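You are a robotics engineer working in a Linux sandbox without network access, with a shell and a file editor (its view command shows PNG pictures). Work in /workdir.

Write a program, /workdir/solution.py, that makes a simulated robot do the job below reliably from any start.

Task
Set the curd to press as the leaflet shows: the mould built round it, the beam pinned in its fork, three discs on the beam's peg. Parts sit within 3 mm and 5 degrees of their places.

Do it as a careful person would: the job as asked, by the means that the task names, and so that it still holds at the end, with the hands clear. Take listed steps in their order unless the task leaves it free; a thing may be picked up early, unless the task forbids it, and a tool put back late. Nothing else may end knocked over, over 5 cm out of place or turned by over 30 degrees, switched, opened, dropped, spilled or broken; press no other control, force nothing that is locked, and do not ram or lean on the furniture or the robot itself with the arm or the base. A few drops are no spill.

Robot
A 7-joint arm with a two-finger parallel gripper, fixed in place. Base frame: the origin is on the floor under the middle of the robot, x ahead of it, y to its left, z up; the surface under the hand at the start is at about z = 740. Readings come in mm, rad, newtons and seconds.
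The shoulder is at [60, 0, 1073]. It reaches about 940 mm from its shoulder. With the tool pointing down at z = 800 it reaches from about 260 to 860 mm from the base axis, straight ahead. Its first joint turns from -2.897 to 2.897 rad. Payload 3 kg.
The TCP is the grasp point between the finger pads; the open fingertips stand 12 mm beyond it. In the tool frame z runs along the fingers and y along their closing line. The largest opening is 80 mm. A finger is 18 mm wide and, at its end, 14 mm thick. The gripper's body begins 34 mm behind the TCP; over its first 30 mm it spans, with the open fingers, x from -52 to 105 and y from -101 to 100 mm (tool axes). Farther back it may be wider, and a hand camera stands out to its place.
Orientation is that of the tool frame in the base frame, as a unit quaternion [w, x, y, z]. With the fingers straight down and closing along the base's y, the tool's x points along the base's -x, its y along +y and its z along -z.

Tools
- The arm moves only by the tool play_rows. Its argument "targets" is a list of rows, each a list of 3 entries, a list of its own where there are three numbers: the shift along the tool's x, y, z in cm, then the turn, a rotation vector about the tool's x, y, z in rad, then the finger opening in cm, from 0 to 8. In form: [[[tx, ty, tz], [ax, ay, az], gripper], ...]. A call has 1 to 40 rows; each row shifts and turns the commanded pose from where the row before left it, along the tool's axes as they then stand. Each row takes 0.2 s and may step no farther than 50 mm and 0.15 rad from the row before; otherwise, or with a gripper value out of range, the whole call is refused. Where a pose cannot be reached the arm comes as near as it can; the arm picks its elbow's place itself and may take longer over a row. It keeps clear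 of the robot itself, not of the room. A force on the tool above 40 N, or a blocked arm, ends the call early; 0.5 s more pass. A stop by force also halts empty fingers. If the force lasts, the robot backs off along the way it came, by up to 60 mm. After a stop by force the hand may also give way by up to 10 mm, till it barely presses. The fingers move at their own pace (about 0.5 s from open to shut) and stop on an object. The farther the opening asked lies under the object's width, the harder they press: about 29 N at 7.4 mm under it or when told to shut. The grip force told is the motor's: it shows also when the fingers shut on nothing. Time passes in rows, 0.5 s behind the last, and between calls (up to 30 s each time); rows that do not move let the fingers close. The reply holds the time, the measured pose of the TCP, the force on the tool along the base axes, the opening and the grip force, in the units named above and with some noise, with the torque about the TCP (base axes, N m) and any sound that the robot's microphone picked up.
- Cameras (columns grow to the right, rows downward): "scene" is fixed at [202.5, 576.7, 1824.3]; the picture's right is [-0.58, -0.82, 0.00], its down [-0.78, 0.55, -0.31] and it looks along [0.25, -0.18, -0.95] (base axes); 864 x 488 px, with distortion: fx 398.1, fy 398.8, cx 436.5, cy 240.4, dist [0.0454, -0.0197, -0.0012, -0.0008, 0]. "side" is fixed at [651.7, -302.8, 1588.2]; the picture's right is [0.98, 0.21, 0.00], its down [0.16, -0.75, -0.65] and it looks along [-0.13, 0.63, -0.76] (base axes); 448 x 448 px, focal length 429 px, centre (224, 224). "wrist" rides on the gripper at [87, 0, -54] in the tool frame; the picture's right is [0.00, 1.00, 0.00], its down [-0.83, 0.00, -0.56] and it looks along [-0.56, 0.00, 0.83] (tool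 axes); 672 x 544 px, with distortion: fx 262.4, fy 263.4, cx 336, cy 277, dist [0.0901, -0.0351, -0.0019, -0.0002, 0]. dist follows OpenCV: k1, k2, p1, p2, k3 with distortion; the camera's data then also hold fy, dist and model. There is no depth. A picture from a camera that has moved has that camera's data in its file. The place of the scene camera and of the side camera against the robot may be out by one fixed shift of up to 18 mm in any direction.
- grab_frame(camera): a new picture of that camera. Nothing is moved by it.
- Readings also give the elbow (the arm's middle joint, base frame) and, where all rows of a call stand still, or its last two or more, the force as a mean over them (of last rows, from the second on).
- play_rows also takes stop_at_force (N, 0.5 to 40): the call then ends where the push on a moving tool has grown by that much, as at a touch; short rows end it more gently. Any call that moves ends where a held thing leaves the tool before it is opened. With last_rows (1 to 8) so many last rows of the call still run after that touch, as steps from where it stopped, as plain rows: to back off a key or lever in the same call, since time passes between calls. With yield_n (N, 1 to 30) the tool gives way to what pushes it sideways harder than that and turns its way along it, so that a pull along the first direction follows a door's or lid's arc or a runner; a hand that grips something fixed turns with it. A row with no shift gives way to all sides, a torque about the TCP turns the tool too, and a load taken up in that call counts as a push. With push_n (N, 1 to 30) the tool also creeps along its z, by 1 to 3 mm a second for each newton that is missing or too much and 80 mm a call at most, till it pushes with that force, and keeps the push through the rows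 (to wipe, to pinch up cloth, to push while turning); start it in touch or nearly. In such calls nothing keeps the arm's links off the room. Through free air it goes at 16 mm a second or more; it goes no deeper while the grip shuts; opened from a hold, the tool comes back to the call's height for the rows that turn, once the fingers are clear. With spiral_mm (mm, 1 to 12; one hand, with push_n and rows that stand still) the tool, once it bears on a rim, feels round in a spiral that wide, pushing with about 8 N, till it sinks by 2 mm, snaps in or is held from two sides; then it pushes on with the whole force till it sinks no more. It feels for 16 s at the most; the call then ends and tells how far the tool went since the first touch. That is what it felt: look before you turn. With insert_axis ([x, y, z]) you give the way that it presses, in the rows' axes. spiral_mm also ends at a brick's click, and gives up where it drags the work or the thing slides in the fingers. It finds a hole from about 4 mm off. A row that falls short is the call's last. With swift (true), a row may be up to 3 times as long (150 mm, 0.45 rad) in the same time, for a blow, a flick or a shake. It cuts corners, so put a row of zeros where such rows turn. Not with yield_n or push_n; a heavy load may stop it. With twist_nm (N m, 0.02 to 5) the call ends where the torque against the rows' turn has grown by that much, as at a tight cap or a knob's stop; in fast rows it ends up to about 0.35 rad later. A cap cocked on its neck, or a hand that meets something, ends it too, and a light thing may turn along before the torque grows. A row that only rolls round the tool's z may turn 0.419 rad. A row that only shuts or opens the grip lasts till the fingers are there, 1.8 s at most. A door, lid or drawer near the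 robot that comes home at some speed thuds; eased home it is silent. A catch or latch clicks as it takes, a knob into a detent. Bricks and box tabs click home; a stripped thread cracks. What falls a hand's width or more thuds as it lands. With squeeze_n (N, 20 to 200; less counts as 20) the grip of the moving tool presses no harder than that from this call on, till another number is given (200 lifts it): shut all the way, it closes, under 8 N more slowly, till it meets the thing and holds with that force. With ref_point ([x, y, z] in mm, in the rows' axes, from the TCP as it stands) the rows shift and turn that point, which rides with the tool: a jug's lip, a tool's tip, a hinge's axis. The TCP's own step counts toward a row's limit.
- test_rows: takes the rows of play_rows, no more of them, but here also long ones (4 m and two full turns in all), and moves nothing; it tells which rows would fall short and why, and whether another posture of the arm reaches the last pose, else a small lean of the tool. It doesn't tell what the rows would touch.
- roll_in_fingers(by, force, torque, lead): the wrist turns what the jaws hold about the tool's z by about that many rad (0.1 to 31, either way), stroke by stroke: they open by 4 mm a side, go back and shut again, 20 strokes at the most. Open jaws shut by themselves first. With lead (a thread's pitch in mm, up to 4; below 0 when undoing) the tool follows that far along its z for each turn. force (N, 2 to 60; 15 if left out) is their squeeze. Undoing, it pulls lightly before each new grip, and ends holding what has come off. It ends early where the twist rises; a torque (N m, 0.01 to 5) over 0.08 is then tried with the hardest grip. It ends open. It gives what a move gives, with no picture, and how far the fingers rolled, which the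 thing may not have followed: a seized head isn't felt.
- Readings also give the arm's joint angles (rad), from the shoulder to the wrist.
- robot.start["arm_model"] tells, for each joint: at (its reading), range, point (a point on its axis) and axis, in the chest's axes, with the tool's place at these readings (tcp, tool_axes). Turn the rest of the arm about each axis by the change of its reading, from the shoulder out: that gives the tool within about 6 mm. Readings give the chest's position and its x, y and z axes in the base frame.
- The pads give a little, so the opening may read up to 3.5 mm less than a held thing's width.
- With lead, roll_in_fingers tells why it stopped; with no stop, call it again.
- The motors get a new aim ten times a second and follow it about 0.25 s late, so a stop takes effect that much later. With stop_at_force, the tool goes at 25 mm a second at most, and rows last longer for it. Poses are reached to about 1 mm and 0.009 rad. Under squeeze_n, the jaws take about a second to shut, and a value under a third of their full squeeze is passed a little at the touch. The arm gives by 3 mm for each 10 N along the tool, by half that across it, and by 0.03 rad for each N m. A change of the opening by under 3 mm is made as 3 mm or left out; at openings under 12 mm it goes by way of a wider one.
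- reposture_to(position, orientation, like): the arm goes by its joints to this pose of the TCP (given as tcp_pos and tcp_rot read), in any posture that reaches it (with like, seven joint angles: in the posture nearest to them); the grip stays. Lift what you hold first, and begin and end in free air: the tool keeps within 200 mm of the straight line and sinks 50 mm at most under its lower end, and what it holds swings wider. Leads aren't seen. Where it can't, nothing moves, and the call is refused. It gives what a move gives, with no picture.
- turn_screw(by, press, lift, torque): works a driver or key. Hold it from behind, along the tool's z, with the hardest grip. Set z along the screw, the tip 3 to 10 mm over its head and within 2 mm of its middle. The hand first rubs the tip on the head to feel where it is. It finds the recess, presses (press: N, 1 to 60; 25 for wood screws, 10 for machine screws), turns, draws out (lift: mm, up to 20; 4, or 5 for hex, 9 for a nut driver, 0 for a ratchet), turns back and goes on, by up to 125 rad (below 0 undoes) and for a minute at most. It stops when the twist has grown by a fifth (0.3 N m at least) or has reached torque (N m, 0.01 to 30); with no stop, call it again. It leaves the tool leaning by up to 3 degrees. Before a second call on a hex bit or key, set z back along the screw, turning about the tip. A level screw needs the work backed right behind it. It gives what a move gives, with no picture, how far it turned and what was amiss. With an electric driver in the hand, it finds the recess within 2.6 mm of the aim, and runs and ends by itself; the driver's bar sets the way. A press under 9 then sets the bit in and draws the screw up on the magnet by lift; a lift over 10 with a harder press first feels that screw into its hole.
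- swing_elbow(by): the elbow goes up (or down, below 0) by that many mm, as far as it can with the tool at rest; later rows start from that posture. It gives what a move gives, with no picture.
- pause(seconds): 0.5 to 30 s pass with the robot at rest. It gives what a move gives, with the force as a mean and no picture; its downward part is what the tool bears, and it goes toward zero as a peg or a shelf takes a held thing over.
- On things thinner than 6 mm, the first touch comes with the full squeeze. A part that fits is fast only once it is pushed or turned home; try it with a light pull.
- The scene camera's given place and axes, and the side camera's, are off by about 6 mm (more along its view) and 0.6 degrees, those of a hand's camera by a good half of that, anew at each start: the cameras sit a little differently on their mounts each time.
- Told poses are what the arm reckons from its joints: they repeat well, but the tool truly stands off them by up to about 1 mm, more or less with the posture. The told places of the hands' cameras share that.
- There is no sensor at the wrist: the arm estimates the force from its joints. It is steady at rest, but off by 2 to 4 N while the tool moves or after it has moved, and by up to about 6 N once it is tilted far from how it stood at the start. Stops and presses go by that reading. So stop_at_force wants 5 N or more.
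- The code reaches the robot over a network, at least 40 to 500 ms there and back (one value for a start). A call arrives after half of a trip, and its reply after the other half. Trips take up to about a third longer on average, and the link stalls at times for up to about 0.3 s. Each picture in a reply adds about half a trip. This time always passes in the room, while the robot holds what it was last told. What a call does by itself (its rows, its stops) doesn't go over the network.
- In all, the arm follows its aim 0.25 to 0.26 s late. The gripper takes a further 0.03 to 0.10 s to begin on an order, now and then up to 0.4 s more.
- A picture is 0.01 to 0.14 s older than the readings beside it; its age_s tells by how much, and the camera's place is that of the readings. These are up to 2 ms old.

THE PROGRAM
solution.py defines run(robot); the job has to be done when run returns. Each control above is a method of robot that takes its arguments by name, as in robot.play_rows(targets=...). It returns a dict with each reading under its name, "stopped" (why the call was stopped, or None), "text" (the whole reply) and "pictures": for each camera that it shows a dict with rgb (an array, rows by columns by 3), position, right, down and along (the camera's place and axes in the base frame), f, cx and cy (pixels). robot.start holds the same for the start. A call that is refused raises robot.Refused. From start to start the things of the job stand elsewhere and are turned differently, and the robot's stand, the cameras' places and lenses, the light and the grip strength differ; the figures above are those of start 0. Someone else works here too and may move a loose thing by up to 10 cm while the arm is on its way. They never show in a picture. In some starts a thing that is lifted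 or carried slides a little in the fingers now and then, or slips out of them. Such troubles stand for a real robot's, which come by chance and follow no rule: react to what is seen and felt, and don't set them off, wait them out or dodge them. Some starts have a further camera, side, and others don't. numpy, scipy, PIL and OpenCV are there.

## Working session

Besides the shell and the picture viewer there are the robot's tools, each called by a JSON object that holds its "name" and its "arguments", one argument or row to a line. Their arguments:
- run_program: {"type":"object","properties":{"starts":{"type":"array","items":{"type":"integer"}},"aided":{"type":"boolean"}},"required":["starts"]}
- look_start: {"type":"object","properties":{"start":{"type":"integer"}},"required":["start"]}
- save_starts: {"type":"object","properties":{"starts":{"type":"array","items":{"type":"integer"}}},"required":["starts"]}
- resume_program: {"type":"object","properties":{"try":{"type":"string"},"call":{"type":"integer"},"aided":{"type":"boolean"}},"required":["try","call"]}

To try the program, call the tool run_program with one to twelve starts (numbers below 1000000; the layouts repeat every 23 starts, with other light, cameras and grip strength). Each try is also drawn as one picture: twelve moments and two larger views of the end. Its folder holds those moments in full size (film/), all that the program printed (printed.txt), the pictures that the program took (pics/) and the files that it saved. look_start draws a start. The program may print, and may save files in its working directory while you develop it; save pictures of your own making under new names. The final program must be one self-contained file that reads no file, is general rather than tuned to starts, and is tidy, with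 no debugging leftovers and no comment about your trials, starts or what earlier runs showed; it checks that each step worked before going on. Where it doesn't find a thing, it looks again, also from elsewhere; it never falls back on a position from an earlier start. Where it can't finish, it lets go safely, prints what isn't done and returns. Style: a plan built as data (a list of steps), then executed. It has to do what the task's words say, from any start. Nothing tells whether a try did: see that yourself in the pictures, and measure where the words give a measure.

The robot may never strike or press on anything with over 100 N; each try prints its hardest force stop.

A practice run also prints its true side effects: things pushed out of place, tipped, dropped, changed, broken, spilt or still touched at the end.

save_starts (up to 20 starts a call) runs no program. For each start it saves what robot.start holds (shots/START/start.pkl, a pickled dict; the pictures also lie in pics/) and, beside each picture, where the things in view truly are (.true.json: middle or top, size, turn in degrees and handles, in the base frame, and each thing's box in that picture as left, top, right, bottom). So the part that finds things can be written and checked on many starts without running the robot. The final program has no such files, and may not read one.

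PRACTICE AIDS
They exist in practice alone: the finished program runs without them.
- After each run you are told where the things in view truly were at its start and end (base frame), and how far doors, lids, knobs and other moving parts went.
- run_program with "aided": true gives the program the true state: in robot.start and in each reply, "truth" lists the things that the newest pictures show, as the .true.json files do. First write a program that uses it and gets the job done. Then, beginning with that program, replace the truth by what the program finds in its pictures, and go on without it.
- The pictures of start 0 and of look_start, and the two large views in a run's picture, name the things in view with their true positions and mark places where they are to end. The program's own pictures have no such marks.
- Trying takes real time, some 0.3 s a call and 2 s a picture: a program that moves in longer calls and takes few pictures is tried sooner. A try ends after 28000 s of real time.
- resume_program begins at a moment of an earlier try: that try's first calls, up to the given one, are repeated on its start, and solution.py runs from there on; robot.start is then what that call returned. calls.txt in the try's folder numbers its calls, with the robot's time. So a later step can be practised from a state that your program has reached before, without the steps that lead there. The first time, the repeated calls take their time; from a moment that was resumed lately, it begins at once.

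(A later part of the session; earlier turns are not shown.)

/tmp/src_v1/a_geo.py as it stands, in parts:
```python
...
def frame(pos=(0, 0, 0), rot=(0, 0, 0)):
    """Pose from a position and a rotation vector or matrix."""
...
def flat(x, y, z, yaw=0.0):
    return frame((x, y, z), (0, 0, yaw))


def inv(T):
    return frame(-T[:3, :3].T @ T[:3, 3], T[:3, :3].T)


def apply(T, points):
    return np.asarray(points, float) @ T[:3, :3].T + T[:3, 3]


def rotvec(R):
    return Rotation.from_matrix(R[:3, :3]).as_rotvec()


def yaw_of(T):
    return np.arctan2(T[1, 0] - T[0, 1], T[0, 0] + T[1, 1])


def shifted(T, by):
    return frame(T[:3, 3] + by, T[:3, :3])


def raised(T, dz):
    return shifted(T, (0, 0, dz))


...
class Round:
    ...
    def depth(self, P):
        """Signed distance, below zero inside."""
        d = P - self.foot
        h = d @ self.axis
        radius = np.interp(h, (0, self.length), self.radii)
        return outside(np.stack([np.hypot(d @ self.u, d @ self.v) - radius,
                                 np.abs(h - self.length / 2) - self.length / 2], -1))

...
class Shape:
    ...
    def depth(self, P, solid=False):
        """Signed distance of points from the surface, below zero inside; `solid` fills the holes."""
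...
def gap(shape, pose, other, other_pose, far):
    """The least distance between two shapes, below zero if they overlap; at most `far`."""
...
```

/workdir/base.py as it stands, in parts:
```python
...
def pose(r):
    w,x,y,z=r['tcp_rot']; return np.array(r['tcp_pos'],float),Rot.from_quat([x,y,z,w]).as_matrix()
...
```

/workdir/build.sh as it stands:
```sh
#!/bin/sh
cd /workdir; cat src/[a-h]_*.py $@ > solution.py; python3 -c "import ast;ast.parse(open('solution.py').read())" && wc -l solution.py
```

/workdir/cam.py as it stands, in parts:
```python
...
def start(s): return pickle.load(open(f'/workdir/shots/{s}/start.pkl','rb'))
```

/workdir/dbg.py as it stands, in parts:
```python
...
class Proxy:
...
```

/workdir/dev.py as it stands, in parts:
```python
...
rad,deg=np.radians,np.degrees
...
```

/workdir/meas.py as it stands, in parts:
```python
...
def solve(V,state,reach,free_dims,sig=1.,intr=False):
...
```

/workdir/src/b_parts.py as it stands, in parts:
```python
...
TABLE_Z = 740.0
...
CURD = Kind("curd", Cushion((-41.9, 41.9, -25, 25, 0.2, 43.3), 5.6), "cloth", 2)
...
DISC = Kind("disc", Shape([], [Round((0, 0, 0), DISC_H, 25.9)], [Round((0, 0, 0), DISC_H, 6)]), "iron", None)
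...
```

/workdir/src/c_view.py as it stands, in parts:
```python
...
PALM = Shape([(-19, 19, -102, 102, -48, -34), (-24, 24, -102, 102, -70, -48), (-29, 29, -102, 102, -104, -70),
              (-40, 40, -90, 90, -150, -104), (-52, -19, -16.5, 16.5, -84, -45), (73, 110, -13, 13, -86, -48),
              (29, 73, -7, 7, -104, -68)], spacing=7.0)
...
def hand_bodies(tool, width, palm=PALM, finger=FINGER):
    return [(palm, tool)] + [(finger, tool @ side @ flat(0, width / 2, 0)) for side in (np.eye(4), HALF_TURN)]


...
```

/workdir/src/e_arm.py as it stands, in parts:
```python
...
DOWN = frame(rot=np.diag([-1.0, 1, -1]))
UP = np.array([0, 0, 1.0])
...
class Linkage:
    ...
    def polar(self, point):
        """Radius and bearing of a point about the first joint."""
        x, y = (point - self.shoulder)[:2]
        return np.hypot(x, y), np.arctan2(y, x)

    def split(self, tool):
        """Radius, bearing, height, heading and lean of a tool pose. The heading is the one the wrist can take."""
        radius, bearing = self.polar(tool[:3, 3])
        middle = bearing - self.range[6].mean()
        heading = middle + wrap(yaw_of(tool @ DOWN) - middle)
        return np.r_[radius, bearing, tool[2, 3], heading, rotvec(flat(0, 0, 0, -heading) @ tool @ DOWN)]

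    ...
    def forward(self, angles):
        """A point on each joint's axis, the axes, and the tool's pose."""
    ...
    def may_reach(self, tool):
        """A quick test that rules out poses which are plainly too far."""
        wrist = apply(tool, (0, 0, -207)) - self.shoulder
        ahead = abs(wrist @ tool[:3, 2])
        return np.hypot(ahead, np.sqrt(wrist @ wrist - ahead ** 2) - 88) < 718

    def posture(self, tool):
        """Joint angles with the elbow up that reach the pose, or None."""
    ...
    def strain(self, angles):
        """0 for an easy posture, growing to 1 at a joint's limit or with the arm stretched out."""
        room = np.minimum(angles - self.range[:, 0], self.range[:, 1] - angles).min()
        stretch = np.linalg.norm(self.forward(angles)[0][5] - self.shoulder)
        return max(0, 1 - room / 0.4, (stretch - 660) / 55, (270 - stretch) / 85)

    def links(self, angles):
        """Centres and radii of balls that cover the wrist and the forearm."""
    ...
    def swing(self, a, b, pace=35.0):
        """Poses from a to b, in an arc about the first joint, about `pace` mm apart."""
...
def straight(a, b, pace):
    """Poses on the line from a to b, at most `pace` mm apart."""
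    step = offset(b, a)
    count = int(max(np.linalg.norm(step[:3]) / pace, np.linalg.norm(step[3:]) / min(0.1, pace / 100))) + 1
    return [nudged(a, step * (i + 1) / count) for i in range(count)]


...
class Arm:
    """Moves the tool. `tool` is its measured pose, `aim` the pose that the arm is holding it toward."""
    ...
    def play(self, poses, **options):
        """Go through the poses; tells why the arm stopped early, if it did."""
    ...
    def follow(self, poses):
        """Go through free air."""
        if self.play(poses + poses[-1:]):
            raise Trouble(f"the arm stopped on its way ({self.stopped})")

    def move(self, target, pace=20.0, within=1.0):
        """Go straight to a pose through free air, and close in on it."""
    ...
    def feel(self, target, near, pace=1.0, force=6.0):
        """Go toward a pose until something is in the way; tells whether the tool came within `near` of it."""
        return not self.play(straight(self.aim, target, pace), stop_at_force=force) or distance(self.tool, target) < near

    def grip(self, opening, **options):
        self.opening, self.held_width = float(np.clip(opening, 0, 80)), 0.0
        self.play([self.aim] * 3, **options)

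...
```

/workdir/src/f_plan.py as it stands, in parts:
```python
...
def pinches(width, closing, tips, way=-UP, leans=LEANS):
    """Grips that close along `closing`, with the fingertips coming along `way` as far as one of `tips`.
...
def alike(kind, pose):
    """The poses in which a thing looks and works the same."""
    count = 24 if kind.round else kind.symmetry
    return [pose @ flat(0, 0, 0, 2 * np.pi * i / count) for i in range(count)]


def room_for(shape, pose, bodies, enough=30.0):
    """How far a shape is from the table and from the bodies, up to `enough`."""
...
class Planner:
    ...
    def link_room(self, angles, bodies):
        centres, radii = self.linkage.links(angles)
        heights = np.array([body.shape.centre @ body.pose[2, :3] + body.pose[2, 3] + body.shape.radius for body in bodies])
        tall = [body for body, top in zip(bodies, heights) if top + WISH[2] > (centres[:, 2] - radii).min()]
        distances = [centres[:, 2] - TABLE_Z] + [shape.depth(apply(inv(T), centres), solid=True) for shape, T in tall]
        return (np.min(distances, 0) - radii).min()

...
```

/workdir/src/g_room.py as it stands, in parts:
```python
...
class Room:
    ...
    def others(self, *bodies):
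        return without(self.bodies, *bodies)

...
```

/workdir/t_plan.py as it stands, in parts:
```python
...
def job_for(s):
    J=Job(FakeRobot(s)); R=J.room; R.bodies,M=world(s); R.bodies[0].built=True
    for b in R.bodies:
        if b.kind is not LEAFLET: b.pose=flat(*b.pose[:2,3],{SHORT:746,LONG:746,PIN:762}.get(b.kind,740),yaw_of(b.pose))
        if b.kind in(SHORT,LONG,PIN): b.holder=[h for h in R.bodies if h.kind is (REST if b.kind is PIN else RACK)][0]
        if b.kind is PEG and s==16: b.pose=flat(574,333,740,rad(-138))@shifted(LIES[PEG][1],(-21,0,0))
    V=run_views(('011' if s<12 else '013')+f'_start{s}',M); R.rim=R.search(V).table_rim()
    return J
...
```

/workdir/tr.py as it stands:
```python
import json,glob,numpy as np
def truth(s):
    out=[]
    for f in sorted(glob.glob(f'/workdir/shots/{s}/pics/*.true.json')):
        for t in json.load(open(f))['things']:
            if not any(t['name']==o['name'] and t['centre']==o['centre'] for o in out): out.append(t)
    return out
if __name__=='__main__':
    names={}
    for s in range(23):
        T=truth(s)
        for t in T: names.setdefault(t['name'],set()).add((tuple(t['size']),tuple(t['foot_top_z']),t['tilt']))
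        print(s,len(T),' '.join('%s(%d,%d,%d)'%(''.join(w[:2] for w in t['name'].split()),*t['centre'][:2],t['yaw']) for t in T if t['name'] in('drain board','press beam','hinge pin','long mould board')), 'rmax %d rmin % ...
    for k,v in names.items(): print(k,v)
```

View /workdir/v/a.png

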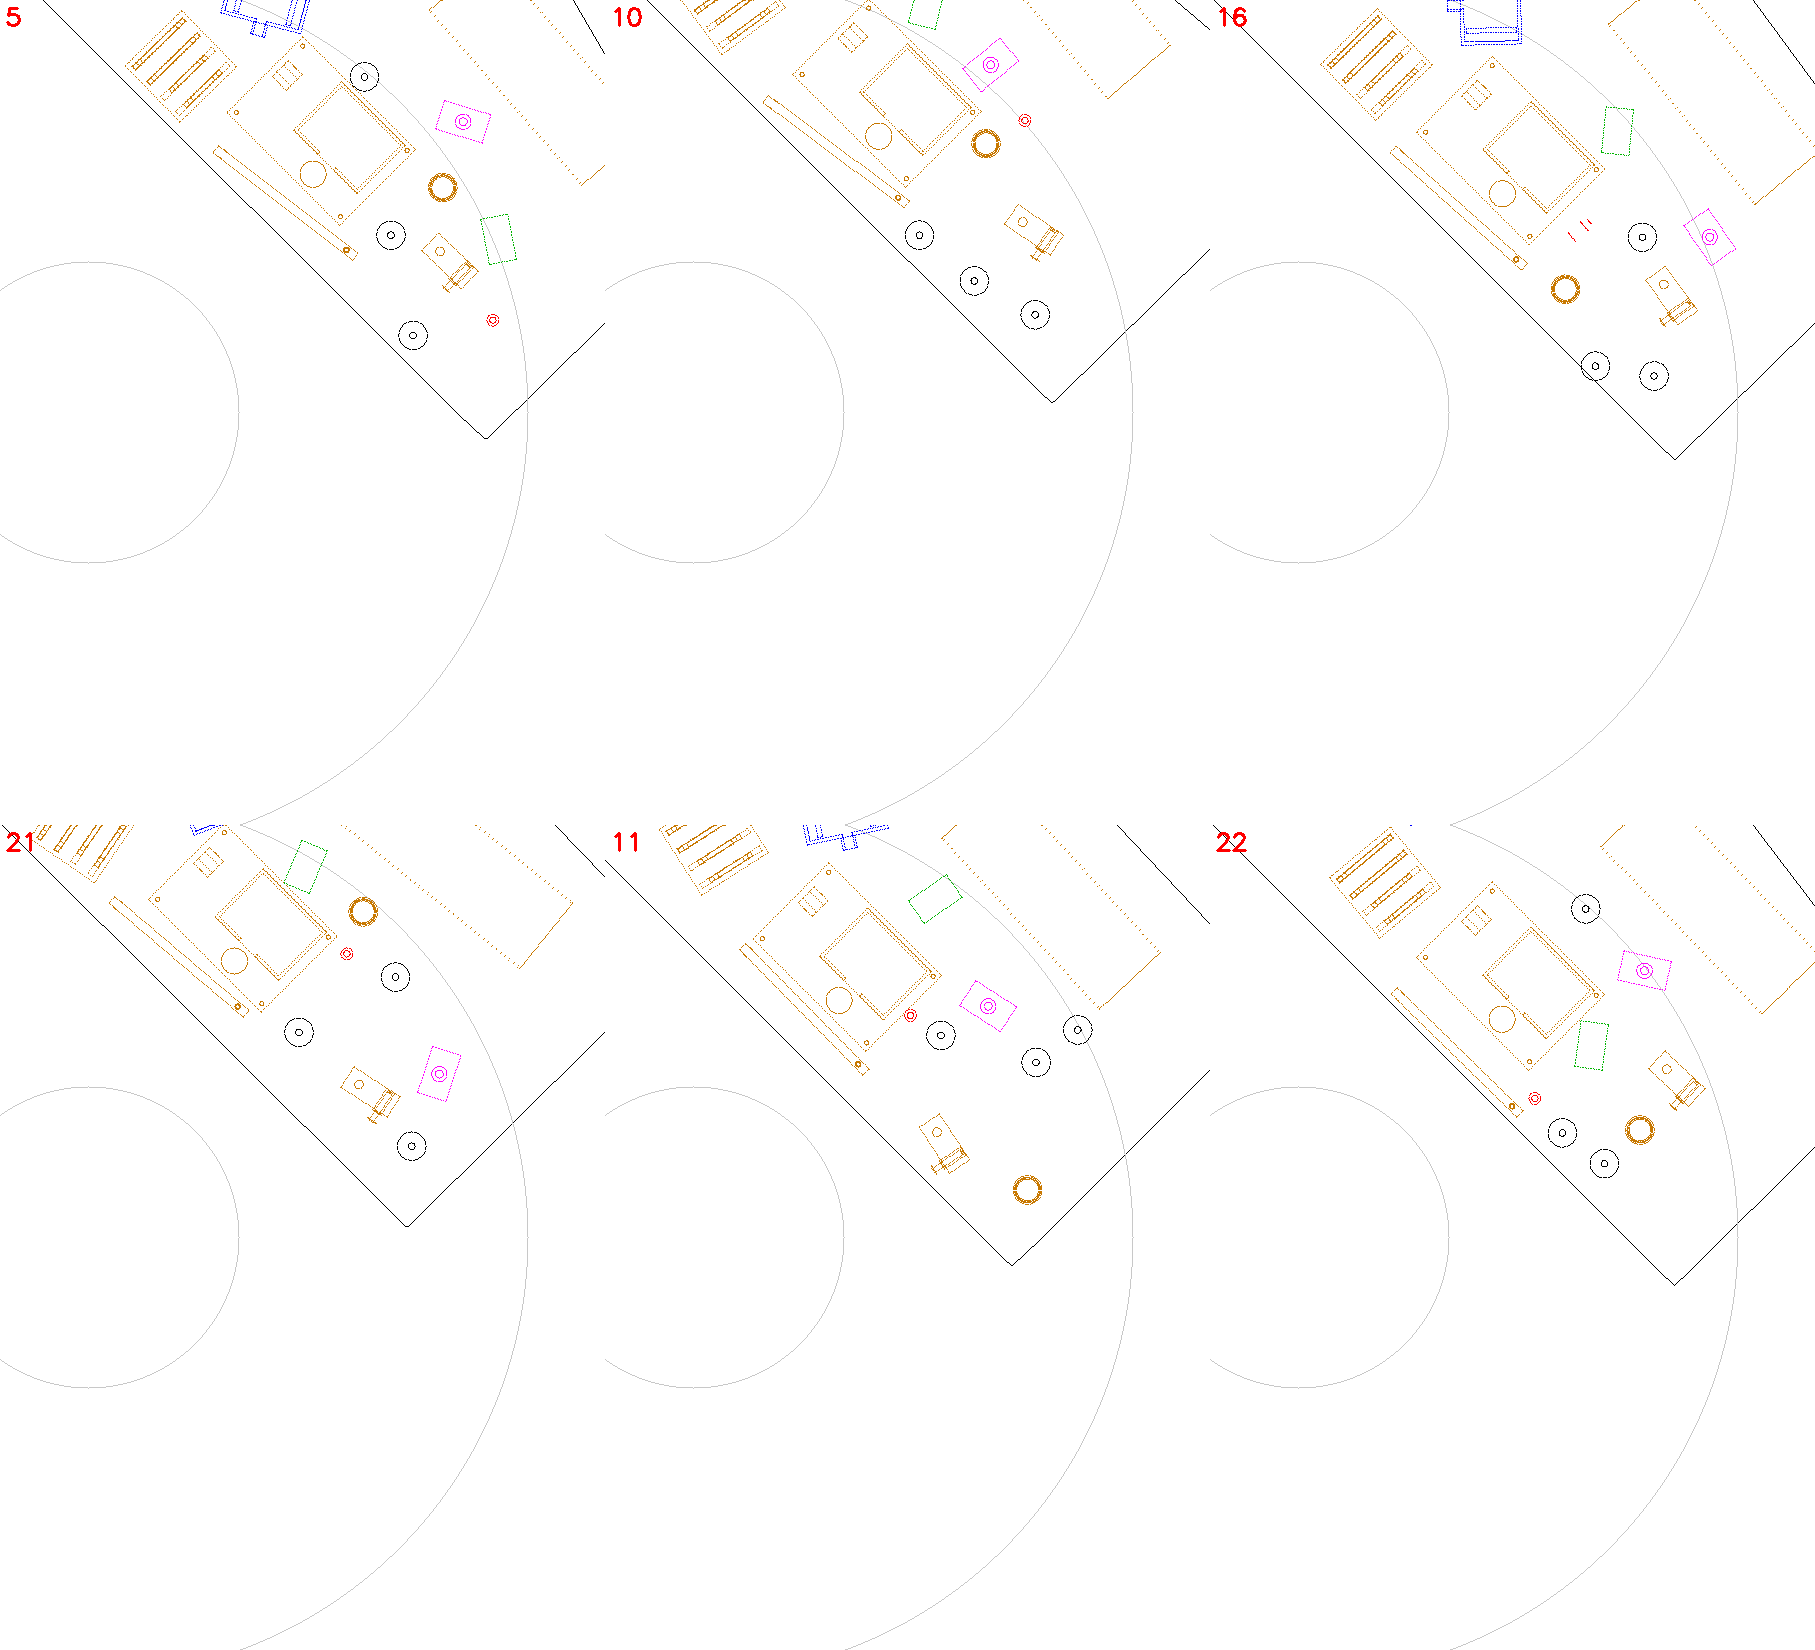

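```bash
cd /workdir && cat > /tmp/why.py <<'EOF'
import sys; sys.path.insert(0,'/workdir')
from t_plan import *
def parts(P,tool,opening,bodies):
    r=[room_for(s,T,bodies,30) for s,T in hand_bodies(tool,opening)]
    a=P.linkage.posture(tool)
    if a is None: return r+[-99,9,0]
    return r+[P.link_room(a,bodies),P.linkage.strain(a),np.linalg.norm(P.linkage.forward(a)[0][5]-P.linkage.shoulder)]
for s,kind in ((5,DISC),(10,CURD),(22,DISC)):
    J=job_for(s); R=J.room; P=J.planner
    b=max((b for b in R.bodies if b.kind is kind),key=lambda b:apply(inv(R.bodies[0].pose),b.middle)[1])
    print(s,kind.name,'inB',apply(inv(R.bodies[0].pose),b.middle).round(),'yawB',deg(yaw_of(inv(R.bodies[0].pose)@b.pose)).round(),'polar',R.arm.linkage.polar(b.middle))
    out=[]
    G=pinches(53,Y,[(0,0,2,0),(0,0,5,0),(0,0,7.5,0)],leans=rad(np.arange(-44,45,4))) if kind is DISC else pinches(50,Y,[(x,0,z,0) for x in (0,15,-15,28,-28) for z in (16,23,29)],leans=rad(np.arange(-44,45,4)))
    for g in G:
        for T in alike(kind,b.pose):
            tool=T@g.pose
            if not P.linkage.may_reach(tool): continue
            if room_for(PALM,tool,R.others(b),5)<-3: continue
            r=parts(P,tool,g.width+10,R.bodies)
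            out.append((min(r[0]-3,r[1]-.8,r[2]-.8,r[3]-5,(1-r[4])*55),g.pose[:3,3].round(),deg(np.arcsin(g.pose[2,0])).round(),deg(yaw_of(inv(R.bodies[0].pose)@tool@DOWN)).round(),np.round(r,1)))
    for o in sorted(out,key=lambda o:-o[0])[:5]: print('  ',*o)
EOF
./py /tmp/why.py
```

```text
5 disc inB [-59.  98.   6.] yawB 45.0 polar (np.float64(790.5201685175498), np.float64(0.8816896445298612))
   -3.3740002860515688 [ 0.  0. 17.] -32.0 90.0 [ -0.4   2.    2.   26.1   0.  637.4]
   -3.3740002860515688 [ 0.  0. 17.] -32.0 90.0 [ -0.4   2.    2.   26.1   0.  637.4]
   -6.909803847689228 [ 0.  0. 17.] -32.0 75.0 [ -0.4   2.   -6.1   5.3   0.  648.2]
   -6.909803847689228 [ 0.  0. 17.] -32.0 75.0 [ -0.4   2.   -6.1   5.3   0.  648.2]
   -12.811198414216523 [ 0.  0. 17.] -32.0 135.0 [ -0.4 -12.    2.    3.1   0.  658.9]
10 curd inB [-108.  139.   22.] yawB 121.0 polar (np.float64(856.7137504215785), np.float64(1.0505577683032796))
   -25.507814357183783 [-28.   0.  43.] 12.0 -59.0 [ -0.1   5.    5.  -20.5   0.9 710. ]
   -25.507814357186206 [28.  0. 43.] 12.0 -59.0 [ -0.1   5.    5.  -20.5   0.9 710. ]
   -25.512398013606823 [-28.   0.  43.] -12.0 121.0 [ -0.1   5.    5.  -20.5   0.9 710. ]
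   -25.512398013606827 [28.  0. 43.] -12.0 121.0 [ -0.1   5.    5.  -20.5   0.9 710. ]
   -31.365855371862306 [28.  0. 37.] 12.0 -59.0 [ -0.1   5.    5.  -26.4   0.9 710.9]
22 disc inB [-35. 156.   6.] yawB 45.0 polar (np.float64(794.0275067709587), np.float64(0.8518046660912274))
   4.800000000000023 [ 0.  0. 23.] 28.0 -105.0 [ 11.1   5.6   5.6  11.    0.  649.5]
   4.800000000000023 [ 0.  0. 23.] 28.0 -105.0 [ 11.1   5.6   5.6  11.    0.  649.5]
   4.2 [ 0.  0. 20.] 28.0 -105.0 [  9.8   5.    5.   11.3   0.  650.2]
   4.2 [ 0.  0. 20.] 28.0 -105.0 [  9.8   5.    5.   11.3   0.  650.2]
   3.640298599846929 [ 0.  0. 23.] 32.0 -90.0 [  6.6   5.6   5.6   9.2   0.  637.5]
```

```bash
cd /workdir && cat > /tmp/why2.py <<'EOF'
import sys; sys.path.insert(0,'/workdir')
from t_plan import *
def parts(P,tool,opening,bodies):
    r=[room_for(s,T,bodies,30) for s,T in hand_bodies(tool,opening)]
    a=P.linkage.posture(tool)
    if a is None: return r+[-99,9,0]
    return r+[P.link_room(a,bodies),P.linkage.strain(a),np.linalg.norm(P.linkage.forward(a)[0][5]-P.linkage.shoulder)]
J=job_for(5); R=J.room; P=J.planner
b=max((b for b in R.bodies if b.kind is DISC),key=lambda b:apply(inv(R.bodies[0].pose),b.middle)[1])
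for yaw in (90,-90):
  for z in (2,7.5):
    for g in pinches(53,Y,[(0,0,z,0)],leans=rad(np.arange(-20,21,5)))[:9]:
        tool=flat(*b.pose[:3,3],yaw_of(R.bodies[0].pose)+rad(yaw))@g.pose
        print(yaw,z,deg(np.arcsin(g.pose[2,0])).round(),np.round(parts(P,tool,63,R.bodies),1),np.round(inv(R.bodies[0].pose)@tool,2)[:3,0])
print(R.arm.linkage.range, R.arm.linkage.points, R.arm.linkage.rest)
EOF
./py /tmp/why2.py
```

```text
90 2 -20.0 [-20.9   2.    2.   -1.4   0.  654.6] [-0.   -0.94 -0.34]
90 2 -15.0 [-21.1   2.    2.  -18.5   0.1 666.5] [-0.   -0.97 -0.26]
90 2 -10.0 [-12.4   2.    2.  -34.8   0.4 679.7] [-0.   -0.98 -0.17]
90 2 -5.0 [ -3.    2.    2.  -39.5   0.6 694.1] [-0.   -1.   -0.09]
90 2 0.0 [  3.8   2.    2.  -31.3   0.9 711.1] [-0. -1.  0.]
90 2 5.0 [  7.7   2.    2.  -99.    9.    0. ] [-0.   -1.    0.09]
90 2 10.0 [ 13.7   2.    2.  -99.    9.    0. ] [-0.   -0.98  0.17]
90 2 15.0 [ 19.3   2.    2.  -99.    9.    0. ] [-0.   -0.97  0.26]
90 2 20.0 [ 24.6   2.    2.  -99.    9.    0. ] [-0.   -0.94  0.34]
90 7.5 -20.0 [-20.2   5.6   5.6  -1.6   0.  653.4] [-0.   -0.94 -0.34]
90 7.5 -15.0 [-16.6   5.6   5.6 -18.6   0.1 665.4] [-0.   -0.97 -0.26]
90 7.5 -10.0 [ -6.9   5.6   5.6 -34.2   0.3 678.8] [-0.   -0.98 -0.17]
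90 7.5 -5.0 [  2.5   5.6   5.6 -34.9   0.6 693.3] [-0.   -1.   -0.09]
90 7.5 0.0 [  6.4   5.6   5.6 -26.4   0.9 710.3] [-0. -1.  0.]
90 7.5 5.0 [ 12.7   5.6   5.6 -99.    9.    0. ] [-0.   -1.    0.09]
90 7.5 10.0 [ 19.    5.6   5.6 -99.    9.    0. ] [-0.   -0.98  0.17]
90 7.5 15.0 [ 24.7   5.6   5.6 -99.    9.    0. ] [-0.   -0.97  0.26]
90 7.5 20.0 [ 29.6   5.6   5.6 -99.    9.    0. ] [-0.   -0.94  0.34]
-90 2 -20.0 [ 14.1   2.    2.  -99.    9.    0. ] [ 0.    0.94 -0.34]
-90 2 -15.0 [  9.5   2.    2.  -99.    9.    0. ] [ 0.    0.97 -0.26]
-90 2 -10.0 [  5.   2.   2. -99.   9.   0.] [ 0.    0.98 -0.17]
-90 2 -5.0 [  0.7   2.    2.  -99.    9.    0. ] [ 0.    1.   -0.09]
-90 2 0.0 [ -3.4   2.    2.  -31.3   0.9 711. ] [0. 1. 0.]
-90 2 5.0 [ -6.1   2.    2.  -39.5   0.6 694. ] [0.   1.   0.09]
-90 2 10.0 [ -8.4   2.    2.  -34.7   0.4 679.6] [0.   0.98 0.17]
-90 2 15.0 [ -9.9   2.    2.  -18.4   0.1 666.4] [0.   0.97 0.26]
-90 2 20.0 [-15.    2.    2.   -1.3   0.  654.5] [0.   0.94 0.34]
-90 7.5 -20.0 [ 19.3   5.6   5.6 -99.    9.    0. ] [ 0.    0.94 -0.34]
-90 7.5 -15.0 [ 14.8   5.6   5.6 -99.    9.    0. ] [ 0.    0.97 -0.26]
-90 7.5 -10.0 [ 10.4   5.6   5.6 -99.    9.    0. ] [ 0.    0.98 -0.17]
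-90 7.5 -5.0 [  6.2   5.6   5.6 -99.    9.    0. ] [ 0.    1.   -0.09]
-90 7.5 0.0 [  2.1   5.6   5.6 -26.4   0.9 710.2] [0. 1. 0.]
-90 7.5 5.0 [ -0.6   5.6   5.6 -34.9   0.6 693.2] [0.   1.   0.09]
-90 7.5 10.0 [ -3.    5.6   5.6 -34.1   0.3 678.7] [0.   0.98 0.17]
-90 7.5 15.0 [ -5.2   5.6   5.6 -18.5   0.1 665.3] [0.   0.97 0.26]
-90 7.5 20.0 [ -9.5   5.6   5.6  -1.4   0.  653.3] [0.   0.94 0.34]
[[-2.86234  2.86234]
 [-1.72788  1.72788]
 [-2.86234  2.86234]
 [ 0.10472  3.03687]
 [-2.86234  2.86234]
 [-0.57596  3.12414]
 [-3.64774  2.07694]] [[  60.     0.1 1072.8]
 [  60.     0.1 1072.8]
 [  28.5  -35.2 1385.2]
 [  82.6   25.9 1397.6]
 [ 341.6  318.9 1362.1]
 [ 341.6  318.9 1362.1]
 [ 400.   384.9 1255.1]] [ 0.84334 -0.15027  0.00367  2.02319  0.00035  1.26816  0.84579]
```

```bash
cd /workdir && cat > /tmp/why3.py <<'EOF'
import sys; sys.path.insert(0,'/workdir')
from t_plan import *
def parts(P,tool,opening,bodies):
    r=[room_for(s,T,bodies,30) for s,T in hand_bodies(tool,opening)]
    a=P.linkage.posture(tool)
    if a is None: return r+[-99,9,0]
    return r+[P.link_room(a,bodies),P.linkage.strain(a),np.linalg.norm(P.linkage.forward(a)[0][5]-P.linkage.shoulder)]
J=job_for(10); R=J.room; P=J.planner
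b=[b for b in R.bodies if b.kind is CURD][0]
for x,z in ((0,16),(-20,29),(20,29)):
    for g in pinches(50,Y,[(x,0,z,0)],leans=rad(np.arange(10,61,10))):
      for T in alike(CURD,b.pose)[:1]:
        tool=T@g.pose
        if (inv(R.bodies[0].pose)@tool)[1,2]>0:
          a=P.linkage.posture(tool); c,r=P.linkage.links(a) if a is not None else (np.zeros((1,3)),0)
          d=R.bodies[0].shape.depth(apply(inv(R.bodies[0].pose),c),True)-r
          print(x,z,deg(np.arcsin(g.pose[2,0])).round(),np.round(parts(P,tool,63,R.bodies),1),np.round(inv(R.bodies[0].pose)@tool,2)[:3,2],d.argmin(),apply(inv(R.bodies[0].pose),c[d.argmin()]).round(), [o.kind.name for o in R.bodies if gap(PALM,tool,*o,3)<3])
print(apply(inv(R.bodies[0].pose),P.linkage.shoulder))
EOF
./py /tmp/why3.py; ls shots/10/pics
```

```text
0 16 10.0 [ 16.4   6.5   6.5 -99.    9.    0. ] [-0.09  0.15 -0.98] 0 [  74. -730. -740.] []
0 16 20.0 [  0.6   6.5   6.5 -47.3   1.1 718.4] [-0.18  0.29 -0.94] 7 [-142.  -20.  208.] ['press']
0 16 30.0 [  0.6   6.5   6.5 -99.    9.    0. ] [-0.26  0.43 -0.87] 0 [  74. -730. -740.] ['press']
0 16 40.0 [ -8.3   6.5   6.5 -99.    9.    0. ] [-0.33  0.55 -0.77] 0 [  74. -730. -740.] ['press', 'curd']
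0 16 50.0 [-10.8   6.5   6.5 -99.    9.    0. ] [-0.4   0.66 -0.64] 0 [  74. -730. -740.] ['press', 'curd']
0 16 60.0 [-16.1   6.5   6.5 -99.    9.    0. ] [-0.45  0.74 -0.5 ] 0 [  74. -730. -740.] ['press', 'curd']
-20 29 10.0 [  0.6   6.5   6.5 -99.    9.    0. ] [-0.09  0.15 -0.98] 0 [  74. -730. -740.] ['press']
-20 29 20.0 [ -3.8   6.5   6.5 -27.2   0.8 697.7] [-0.18  0.29 -0.94] 7 [-136.  -34.  222.] ['press']
-20 29 30.0 [ -8.9   6.5   6.5 -99.    9.    0. ] [-0.26  0.43 -0.87] 0 [  74. -730. -740.] ['press']
-20 29 40.0 [-11.5   6.5   6.5 -99.    9.    0. ] [-0.33  0.55 -0.77] 0 [  74. -730. -740.] ['press']
-20 29 50.0 [-13.3   6.5   6.5 -99.    9.    0. ] [-0.4   0.66 -0.64] 0 [  74. -730. -740.] ['press']
-20 29 60.0 [-17.4   6.5   6.5 -99.    9.    0. ] [-0.45  0.74 -0.5 ] 0 [  74. -730. -740.] ['press']
20 29 10.0 [ 29.4   6.5   6.5 -99.    9.    0. ] [-0.09  0.15 -0.98] 0 [  74. -730. -740.] []
20 29 20.0 [ 14.3   6.5   6.5 -99.    9.    0. ] [-0.18  0.29 -0.94] 0 [  74. -730. -740.] []
20 29 30.0 [  0.6   6.5   6.5 -49.6   1.  714.7] [-0.26  0.43 -0.87] 7 [-146.  -23.  204.] ['press']
20 29 40.0 [  0.6   6.5   6.5 -99.    9.    0. ] [-0.33  0.55 -0.77] 0 [  74. -730. -740.] ['press']
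20 29 50.0 [ -2.    6.5   6.5 -99.    9.    0. ] [-0.4   0.66 -0.64] 0 [  74. -730. -740.] ['press', 'curd']
20 29 60.0 [ -4.8   6.5   6.5 -99.    9.    0. ] [-0.45  0.74 -0.5 ] 0 [  74. -730. -740.] ['press', 'curd']
[ 116.37371919 -687.63900593  333.1       ]
000_scene.json
000_scene.png
000_scene.true.json
000_side.json
000_side.png
000_side.true.json
000_wrist.json
000_wrist.png
000_wrist.true.json
```

```bash
cd /workdir && cat > /tmp/why4.py <<'EOF'
import sys; sys.path.insert(0,'/workdir')
from t_plan import *
from scipy.optimize import least_squares
J=job_for(10); R=J.room; P=J.planner; L=P.linkage
b=[b for b in R.bodies if b.kind is CURD][0]
def ik(tool,q3=0):
    _,bearing,_,heading=L.split(tool)[:4]
    def f(q):
        q=np.insert(q,2,q3); now=L.forward(q)[2]; return np.r_[(tool-now)[:3,3]/300,rotvec(tool[:3,:3]@now[:3,:3].T)]
    lo,hi=np.delete(L.range,2,0).T
    r=least_squares(f,np.clip([bearing,.8,1.2,0,1,bearing-heading],lo+.01,hi-.01),bounds=(lo,hi)); return np.insert(r.x,2,q3),np.abs(r.fun).max()
for x,z in ((0,16),(-20,29)):
    for g in pinches(50,Y,[(x,0,z,0)],leans=rad(np.arange(-60,61,10))):
        tool=b.pose@g.pose
        if (inv(R.bodies[0].pose)@tool)[1,2]>0.1:
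            q,e=ik(tool); print(x,z,deg(np.arcsin(g.pose[2,0])).round(),q.round(2),round(e,4),round(np.linalg.norm(L.forward(q)[0][5]-L.shoulder)),round(P.link_room(q,R.bodies)),L.posture(tool) is not None,L.may_reach(tool),round(room_for(PALM,tool,R.bodies),1))
EOF
./py /tmp/why4.py
```

```text
0 16 -60.0 [ 1.09  1.32  0.    0.88  1.99  0.22 -2.11] 0.0 704 -6 False True -41.0
0 16 -50.0 [ 1.11  1.31  0.    0.94  1.37  0.17 -1.51] 0.0 700 -30 False True -22.4
0 16 -40.0 [ 1.08  1.28  0.    1.01  0.75  0.23 -0.92] 0.0 694 -44 True True -2.6
0 16 -30.0 [ 1.05  1.29  0.    0.93  0.34  0.43 -0.55] 0.0 701 -39 True True -20.4
0 16 -20.0 [ 1.04  1.46  0.    0.55  0.14  0.8  -0.37] 0.0 719 -47 True False -18.0
0 16 -10.0 [ 1.04  1.48  0.    0.47  0.06  1.   -0.31] 0.0543 719 -33 False False -2.4
0 16 10.0 [ 1.04  1.48  0.    0.47  0.06  1.   -3.45] 0.0543 719 -33 False False 16.4
0 16 20.0 [ 1.04  1.46  0.    0.55  0.14  0.8  -3.51] 0.0 719 -47 True False 0.6
0 16 30.0 [ 1.05  1.31  0.    0.9   0.3   0.45 -3.65] 0.011 702 -38 False True 0.6
0 16 40.0 [ 1.07  1.34  0.    0.92  0.34  0.26 -3.65] 0.0664 701 -28 False True -8.3
0 16 50.0 [ 1.06  1.73  0.    0.28  0.38  0.35 -3.65] 0.1095 716 -31 False True -10.8
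0 16 60.0 [ 1.1   1.73  0.    0.36  0.42  0.1  -3.65] 0.1461 718 -29 False True -16.1
-20 29 -60.0 [ 1.08  1.19  0.    1.06  2.14  0.26 -2.28] 0.0 688 8 False True -28.0
-20 29 -50.0 [ 1.11  1.19  0.    1.09  1.56  0.17 -1.71] 0.0 685 -13 False True -9.4
-20 29 -40.0 [ 1.09  1.17  0.    1.17  0.9   0.2  -1.07] 0.0 676 -28 True True -19.4
-20 29 -30.0 [ 1.05  1.17  0.    1.13  0.4   0.36 -0.62] 0.0 680 -25 True True -20.2
-20 29 -20.0 [ 1.03  1.22  0.    0.96  0.17  0.63 -0.42] 0.0 698 -27 True True -5.0
-20 29 -10.0 [ 1.03  1.46  0.    0.47  0.06  1.05 -0.32] 0.0086 719 -19 False False 0.6
-20 29 10.0 [ 1.03  1.46  0.    0.47  0.06  1.05 -3.46] 0.0086 719 -19 False False 0.6
-20 29 20.0 [ 1.03  1.22  0.    0.96  0.17  0.63 -3.56] 0.0 698 -27 True True -3.8
-20 29 30.0 [ 1.05  1.18  0.    1.11  0.29  0.37 -3.65] 0.0259 683 -23 False True -8.9
-20 29 40.0 [ 1.07  1.2   0.    1.15  0.34  0.17 -3.65] 0.0818 679 -10 False True -11.5
-20 29 50.0 [ 1.1   1.26  0.    1.11  0.37 -0.01 -3.65] 0.1378 683 -5 False True -13.3
-20 29 60.0 [ 0.85  1.49  0.    0.72 -1.43 -0.41 -1.98] 0.0071 714 -54 False True -17.4
```

```bash
cd /workdir && cat > /tmp/why5.py <<'EOF'
import sys; sys.path.insert(0,'/workdir')
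from t_plan import *
def posture(self, tool, swivel=0.0):
    _, bearing, _, heading = self.split(tool)[:4]
    angles = np.array([bearing, 0.8, swivel, 1.3, 0, 1.0, bearing - heading])
    moving = np.arange(7) != 2
    for _ in range(30):
        points, axes, now = self.forward(angles)
        miss = np.r_[(tool - now)[:3, 3] / 300, cv2.Rodrigues(tool[:3, :3] @ now[:3, :3].T)[0].ravel()]
        if np.abs(miss).max() < 0.003: return angles
        J = np.c_[np.cross(axes, now[:3, 3] - points) / 300, axes].T * moving
        step = J.T @ np.linalg.solve(J @ J.T + 1e-3 * np.eye(6), miss)
        angles = np.clip(angles + step / max(1, np.abs(step).max() / 0.5), *self.range.T)
for s,kind in ((5,DISC),(10,CURD)):
    J=job_for(s); R=J.room; P=J.planner; L=P.linkage
    b=max((b for b in R.bodies if b.kind is kind),key=lambda b:apply(inv(R.bodies[0].pose),b.middle)[1])
    out=[]
    G=pinches(53,Y,[(0,0,2,0),(0,0,5,0),(0,0,7.5,0)],leans=rad(np.arange(-44,45,4))) if kind is DISC else pinches(50,Y,[(x,0,z,0) for x in (0,10,-10,20,-20) for z in (16,23,29)],leans=rad(np.arange(-44,45,4)))
    for g in G:
        for T in alike(kind,b.pose):
            tool=T@g.pose
            if not P.linkage.may_reach(tool): continue
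            r=[room_for(sh,Q,R.bodies,30) for sh,Q in hand_bodies(tool,g.width+10)]
            if r[0]<2 or min(r[1:])<.8: continue
            for sw in (0,.4,-.4,.8,-.8,1.2,-1.2):
                a=posture(L,tool,sw)
                if a is None: continue
                lr,st=P.link_room(a,R.bodies),L.strain(a)
                out.append((round(min(r[0]-3,lr-5,(1-st)*55),1),g.pose[:3,3].round(),deg(np.arcsin(g.pose[2,0])).round(),deg(yaw_of(inv(R.bodies[0].pose)@tool@DOWN)).round(),sw,np.round(r+[lr,st],1),a.round(2)))
    print(s,len(out))
    for o in sorted(out,key=lambda o:-o[0])[:8]: print('  ',*o)
EOF
./py /tmp/why5.py
```

```text
5 140
   -4.5 [ 0.  0. 20.] -4.0 105.0 1.2 [4.3 5.6 5.6 0.5 0.8] [ 0.38  1.56  1.2   0.89 -1.34  1.22  0.19]
   -4.5 [ 0.  0. 20.] -4.0 105.0 1.2 [4.3 5.6 5.6 0.5 0.8] [ 0.38  1.56  1.2   0.89 -1.34  1.22  0.19]
   -6.9 [ 0.  0. 20.] -4.0 90.0 1.2 [ 3.8  5.6  5.6 -1.9  0.8] [ 0.38  1.56  1.2   0.89 -1.35  1.23  0.46]
   -6.9 [ 0.  0. 20.] -4.0 90.0 1.2 [ 3.8  5.6  5.6 -1.9  0.8] [ 0.38  1.56  1.2   0.89 -1.35  1.23  0.46]
   -11.6 [ 0.  0. 20.] -4.0 105.0 0.8 [ 4.3  5.6  5.6 -6.6  0.8] [ 0.49  1.38  0.8   0.92 -0.9   1.06  0.12]
   -11.6 [ 0.  0. 20.] -4.0 105.0 0.8 [ 4.3  5.6  5.6 -6.6  0.8] [ 0.49  1.38  0.8   0.92 -0.9   1.06  0.12]
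   -13.6 [ 0.  0. 20.] 0.0 -90.0 1.2 [ 2.1  5.6  5.6 -8.6  1. ] [ 0.48  1.58  1.2   0.71 -1.29  1.32 -2.77]
   -13.6 [ 0.  0. 20.] 0.0 -75.0 1.2 [ 2.1  5.6  5.6 -8.6  1. ] [ 0.48  1.58  1.2   0.71 -1.29  1.32 -3.03]
10 0
```

```bash
cd /workdir && cat > /tmp/drag.py <<'EOF'
def run(robot):
    P = Proxy(robot, robot.start); arm = Arm(P); L = arm.linkage
    def things():
        T = P.grab_frame(camera='wrist')['truth']; return T['things'] if isinstance(T, dict) else T
    T0 = robot.start['truth']; T0 = T0['things'] if isinstance(T0, dict) else T0
    arm.grip(0)
    def nearest(T, name, p): return min((t for t in T if t['name'] == name), key=lambda t: np.linalg.norm(np.array(t['centre'][:2]) - p[:2]))
    jobs = [('iron disc', (650, 140), 12, 14, 0, 3), ('iron disc', (650, 140), 12, 14, 0.5, 3), ('iron disc', (650, 140), 12, 14, -0.5, 1.5), ('curd bundle', (800, 320), 43, 0, 0.3, 1.0), ('curd bundle', (800, 320), 43, -20, 0.3, 2.5), ('pressing board', (740, 530), 12, 30, 0.3, 3)]
    pos = {}
    for name, p, top, off, lean, deep in jobs:
        t = pos.get(name) or nearest(T0, name, np.array(p)); c = np.array([*t['centre'][:2], TABLE_Z + top])
        c = c + off * flat(0, 0, 0, np.radians(t['yaw']))[:3, 0]
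        b = L.polar(c)[1]
        R = flat(0, 0, 0, b) @ frame(rot=-lean * Y) @ DOWN
        tool = shifted(R, c - R[:3, 2] * 12 + UP * 9.5 * abs(np.sin(lean)))
        hi = raised(tool, 250)
        arm.follow(straight(arm.aim, raised(arm.aim, 1010 - arm.aim[2, 3]), 25)); arm.follow(L.swing(arm.aim, hi)); arm.move(raised(tool, 60)); arm.move(raised(tool, 6))
        arm.feel(raised(tool, -6), 0, force=5.0); z = arm.tool[2, 3] - tool[2, 3]
        way = np.array([np.cos(b + 1.9), np.sin(b + 1.9), 0]) * 30 * (-1 if len(pos) and name in pos else 1) * (-1 if name == 'pressing board' else 1)
        low = raised(tool, -deep); arm.play([low, low]); f0 = P.last['force']; arm.aim = low
        arm.play(straight(low, shifted(low, way), 3)); f1 = P.last['force']; went = arm.tool[:2, 3] - tool[:2, 3]
        arm.move(raised(arm.aim, 90), pace=8, within=3)
        t2 = pos[name] = nearest(things(), name, c)
        print(name, lean, deep, 'touch %.1f' % z, f0, f1, 'tool', went.round(), 'part', (np.array(t2['centre']) - t['centre']).round(1), t2['yaw'] - t['yaw'])
EOF
./build.sh dbg.py /tmp/drag.py; ./py -c "
from tr import *
for t in truth(5): print(t['name'],t['centre'],t['yaw'])"
```

```text
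1691 solution.py
whey beaker [703.0, 408.0, 762.0] -59.0
drain board [384.0, 748.0, 752.0] -15.0
short mould board [267.0, 587.0, 779.0] 44.0
short mould board [241.0, 615.0, 779.0] 44.0
curd bundle [805.0, 314.0, 762.0] -78.0
long mould board [214.0, 642.0, 776.0] 44.0
long mould board [188.0, 669.0, 776.0] 44.0
pressing board [741.0, 527.0, 755.0] 163.0
pressing peg [795.0, 167.0, 761.0] -77.0
press beam [417.0, 380.0, 774.0] -38.0
hinge pin [731.0, 247.0, 762.0] -45.0
iron disc [562.0, 610.0, 746.0] 112.0
iron disc [609.0, 321.0, 746.0] 102.0
iron disc [650.0, 139.0, 746.0] 107.0
```

{"name": "run_program", "arguments": {
  "starts": [5],
  "aided": true
}}

```text
start 5: the program crashed; ended at 107 s after 53 calls; force stops 1, the hardest at 46 N; side effects: none; picture: runs/020_start5/film.png
truly, at the start (base frame, mm): whey beaker middle [703.0, 408.0, 762.0], turned -59.0 degrees; drain board middle [384.0, 748.0, 752.0], turned -15.0 degrees; short mould board middle [267.0, 587.0, 779.0], turned 44.0 degrees; short mould board middle [241.0, 615.0, 779.0], turned 44.0 degrees; curd bundle middle [805.0, 314.0, 762.0], turned -78.0 degrees; long mould board middle [214.0, 642.0, 776.0], turned 44.0 degrees; long mould board middle [188.0, 669.0, 776.0], turned 44.0 degrees; pressing board middle [741.0, 527.0, 755.0], turned 163.0 degrees; pressing peg middle [795.0, 167.0, 761.0], turned -77.0 degrees; press beam middle [417.0, 380.0, 774.0], turned -38.0 degrees; hinge pin middle [731.0, 247.0, 762.0], turned -45.0 degrees; iron disc middle [562.0, 610.0, 746.0], turned 112.0 degrees; iron disc middle [609.0, 321.0, 746.0], turned 102.0 degrees; iron disc middle [650.0, 139.0, 746.0], turned 107.0 degrees
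truly, at the end (base frame, mm): whey beaker middle [703.0, 408.0, 762.0], turned -59.0 degrees; drain board middle [384.0, 748.0, 752.0], turned -15.0 degrees; short mould board middle [267.0, 587.0, 779.0], turned 44.0 degrees; short mould board middle [241.0, 615.0, 779.0], turned 44.0 degrees; curd bundle middle [816.0, 306.0, 762.0], turned -80.0 degrees; long mould board middle [214.0, 642.0, 776.0], turned 44.0 degrees; long mould board middle [188.0, 669.0, 776.0], turned 44.0 degrees; pressing board middle [741.0, 527.0, 755.0], turned 163.0 degrees; pressing peg middle [795.0, 167.0, 761.0], turned -77.0 degrees; press beam middle [417.0, 380.0, 774.0], turned -38.0 degrees; hinge pin middle [731.0, 247.0, 762.0], turned -45.0 degrees; iron disc middle [562.0, 610.0, 746.0], turned 112.0 degrees; iron disc middle [609.0, 321.0, 746.0], turned 102.0 degrees; iron disc middle [660.0, 132.0, 746.0], turned 105.0 degrees; leaflet middle [889.0, 634.0, 873.0], turned -49.0 degrees; pin rest middle [708.0, 267.0, 752.0], turned -45.0 degrees
iron disc 0 3 touch 0.6 [-0.3, -1.3, 8.7] [2.9, -3.7, 10.8] tool [-15.  24.] part [-17.  25.   0.] 0.0
iron disc 0.5 3 touch 0.3 [0.4, -2.8, 6.6] [-2.4, 3.3, 9.2] tool [ 18. -22.] part [ 18. -20.   0.] 2.0
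iron disc -0.5 1.5 touch 0.1 [-0.2, -2.2, 5.6] [-0.4, -0.5, 6.8] tool [ 17. -25.] part [  9. -12.   0.] -4.0
curd bundle 0.3 1.0 touch 1.4 [0.5, -2.5, 3.2] [2.4, -2.3, 5.0] tool [-19.  21.] part [-8. 11.  0.] -1.0
curd bundle 0.3 2.5 touch 1.3 [-4.3, -2.4, 8.9] [0.5, -0.6, 8.2] tool [ 21. -22.] part [ 19. -19.   0.] -1.0
Traceback (most recent call last):
  File "solution.py", line 1684, in run
    arm.follow(straight(arm.aim, raised(arm.aim, 1010 - arm.aim[2, 3]), 25)); arm.follow(L.swing(arm.aim, hi)); arm.move(raised(tool, 60)); arm.move(raised(tool, 6))
                                                                                                                                            ~~~~~~~~^^^^^^^^^^^^^^^^^
  File "solution.py", line 911, in move
    self.follow(straight(self.aim, target, pace))
    ~~~~~~~~~~~^^^^^^^^^^^^^^^^^^^^^^^^^^^^^^^^^^
  File "solution.py", line 906, in follow
    raise Trouble(f"the arm stopped on its way ({self.stopped})")
<run_path>.Trouble: the arm stopped on its way (stopped in row 4: the force on the tool passed its limit at 46 N (the readings are from after the stop); the commanded pose is now the measured one)
```

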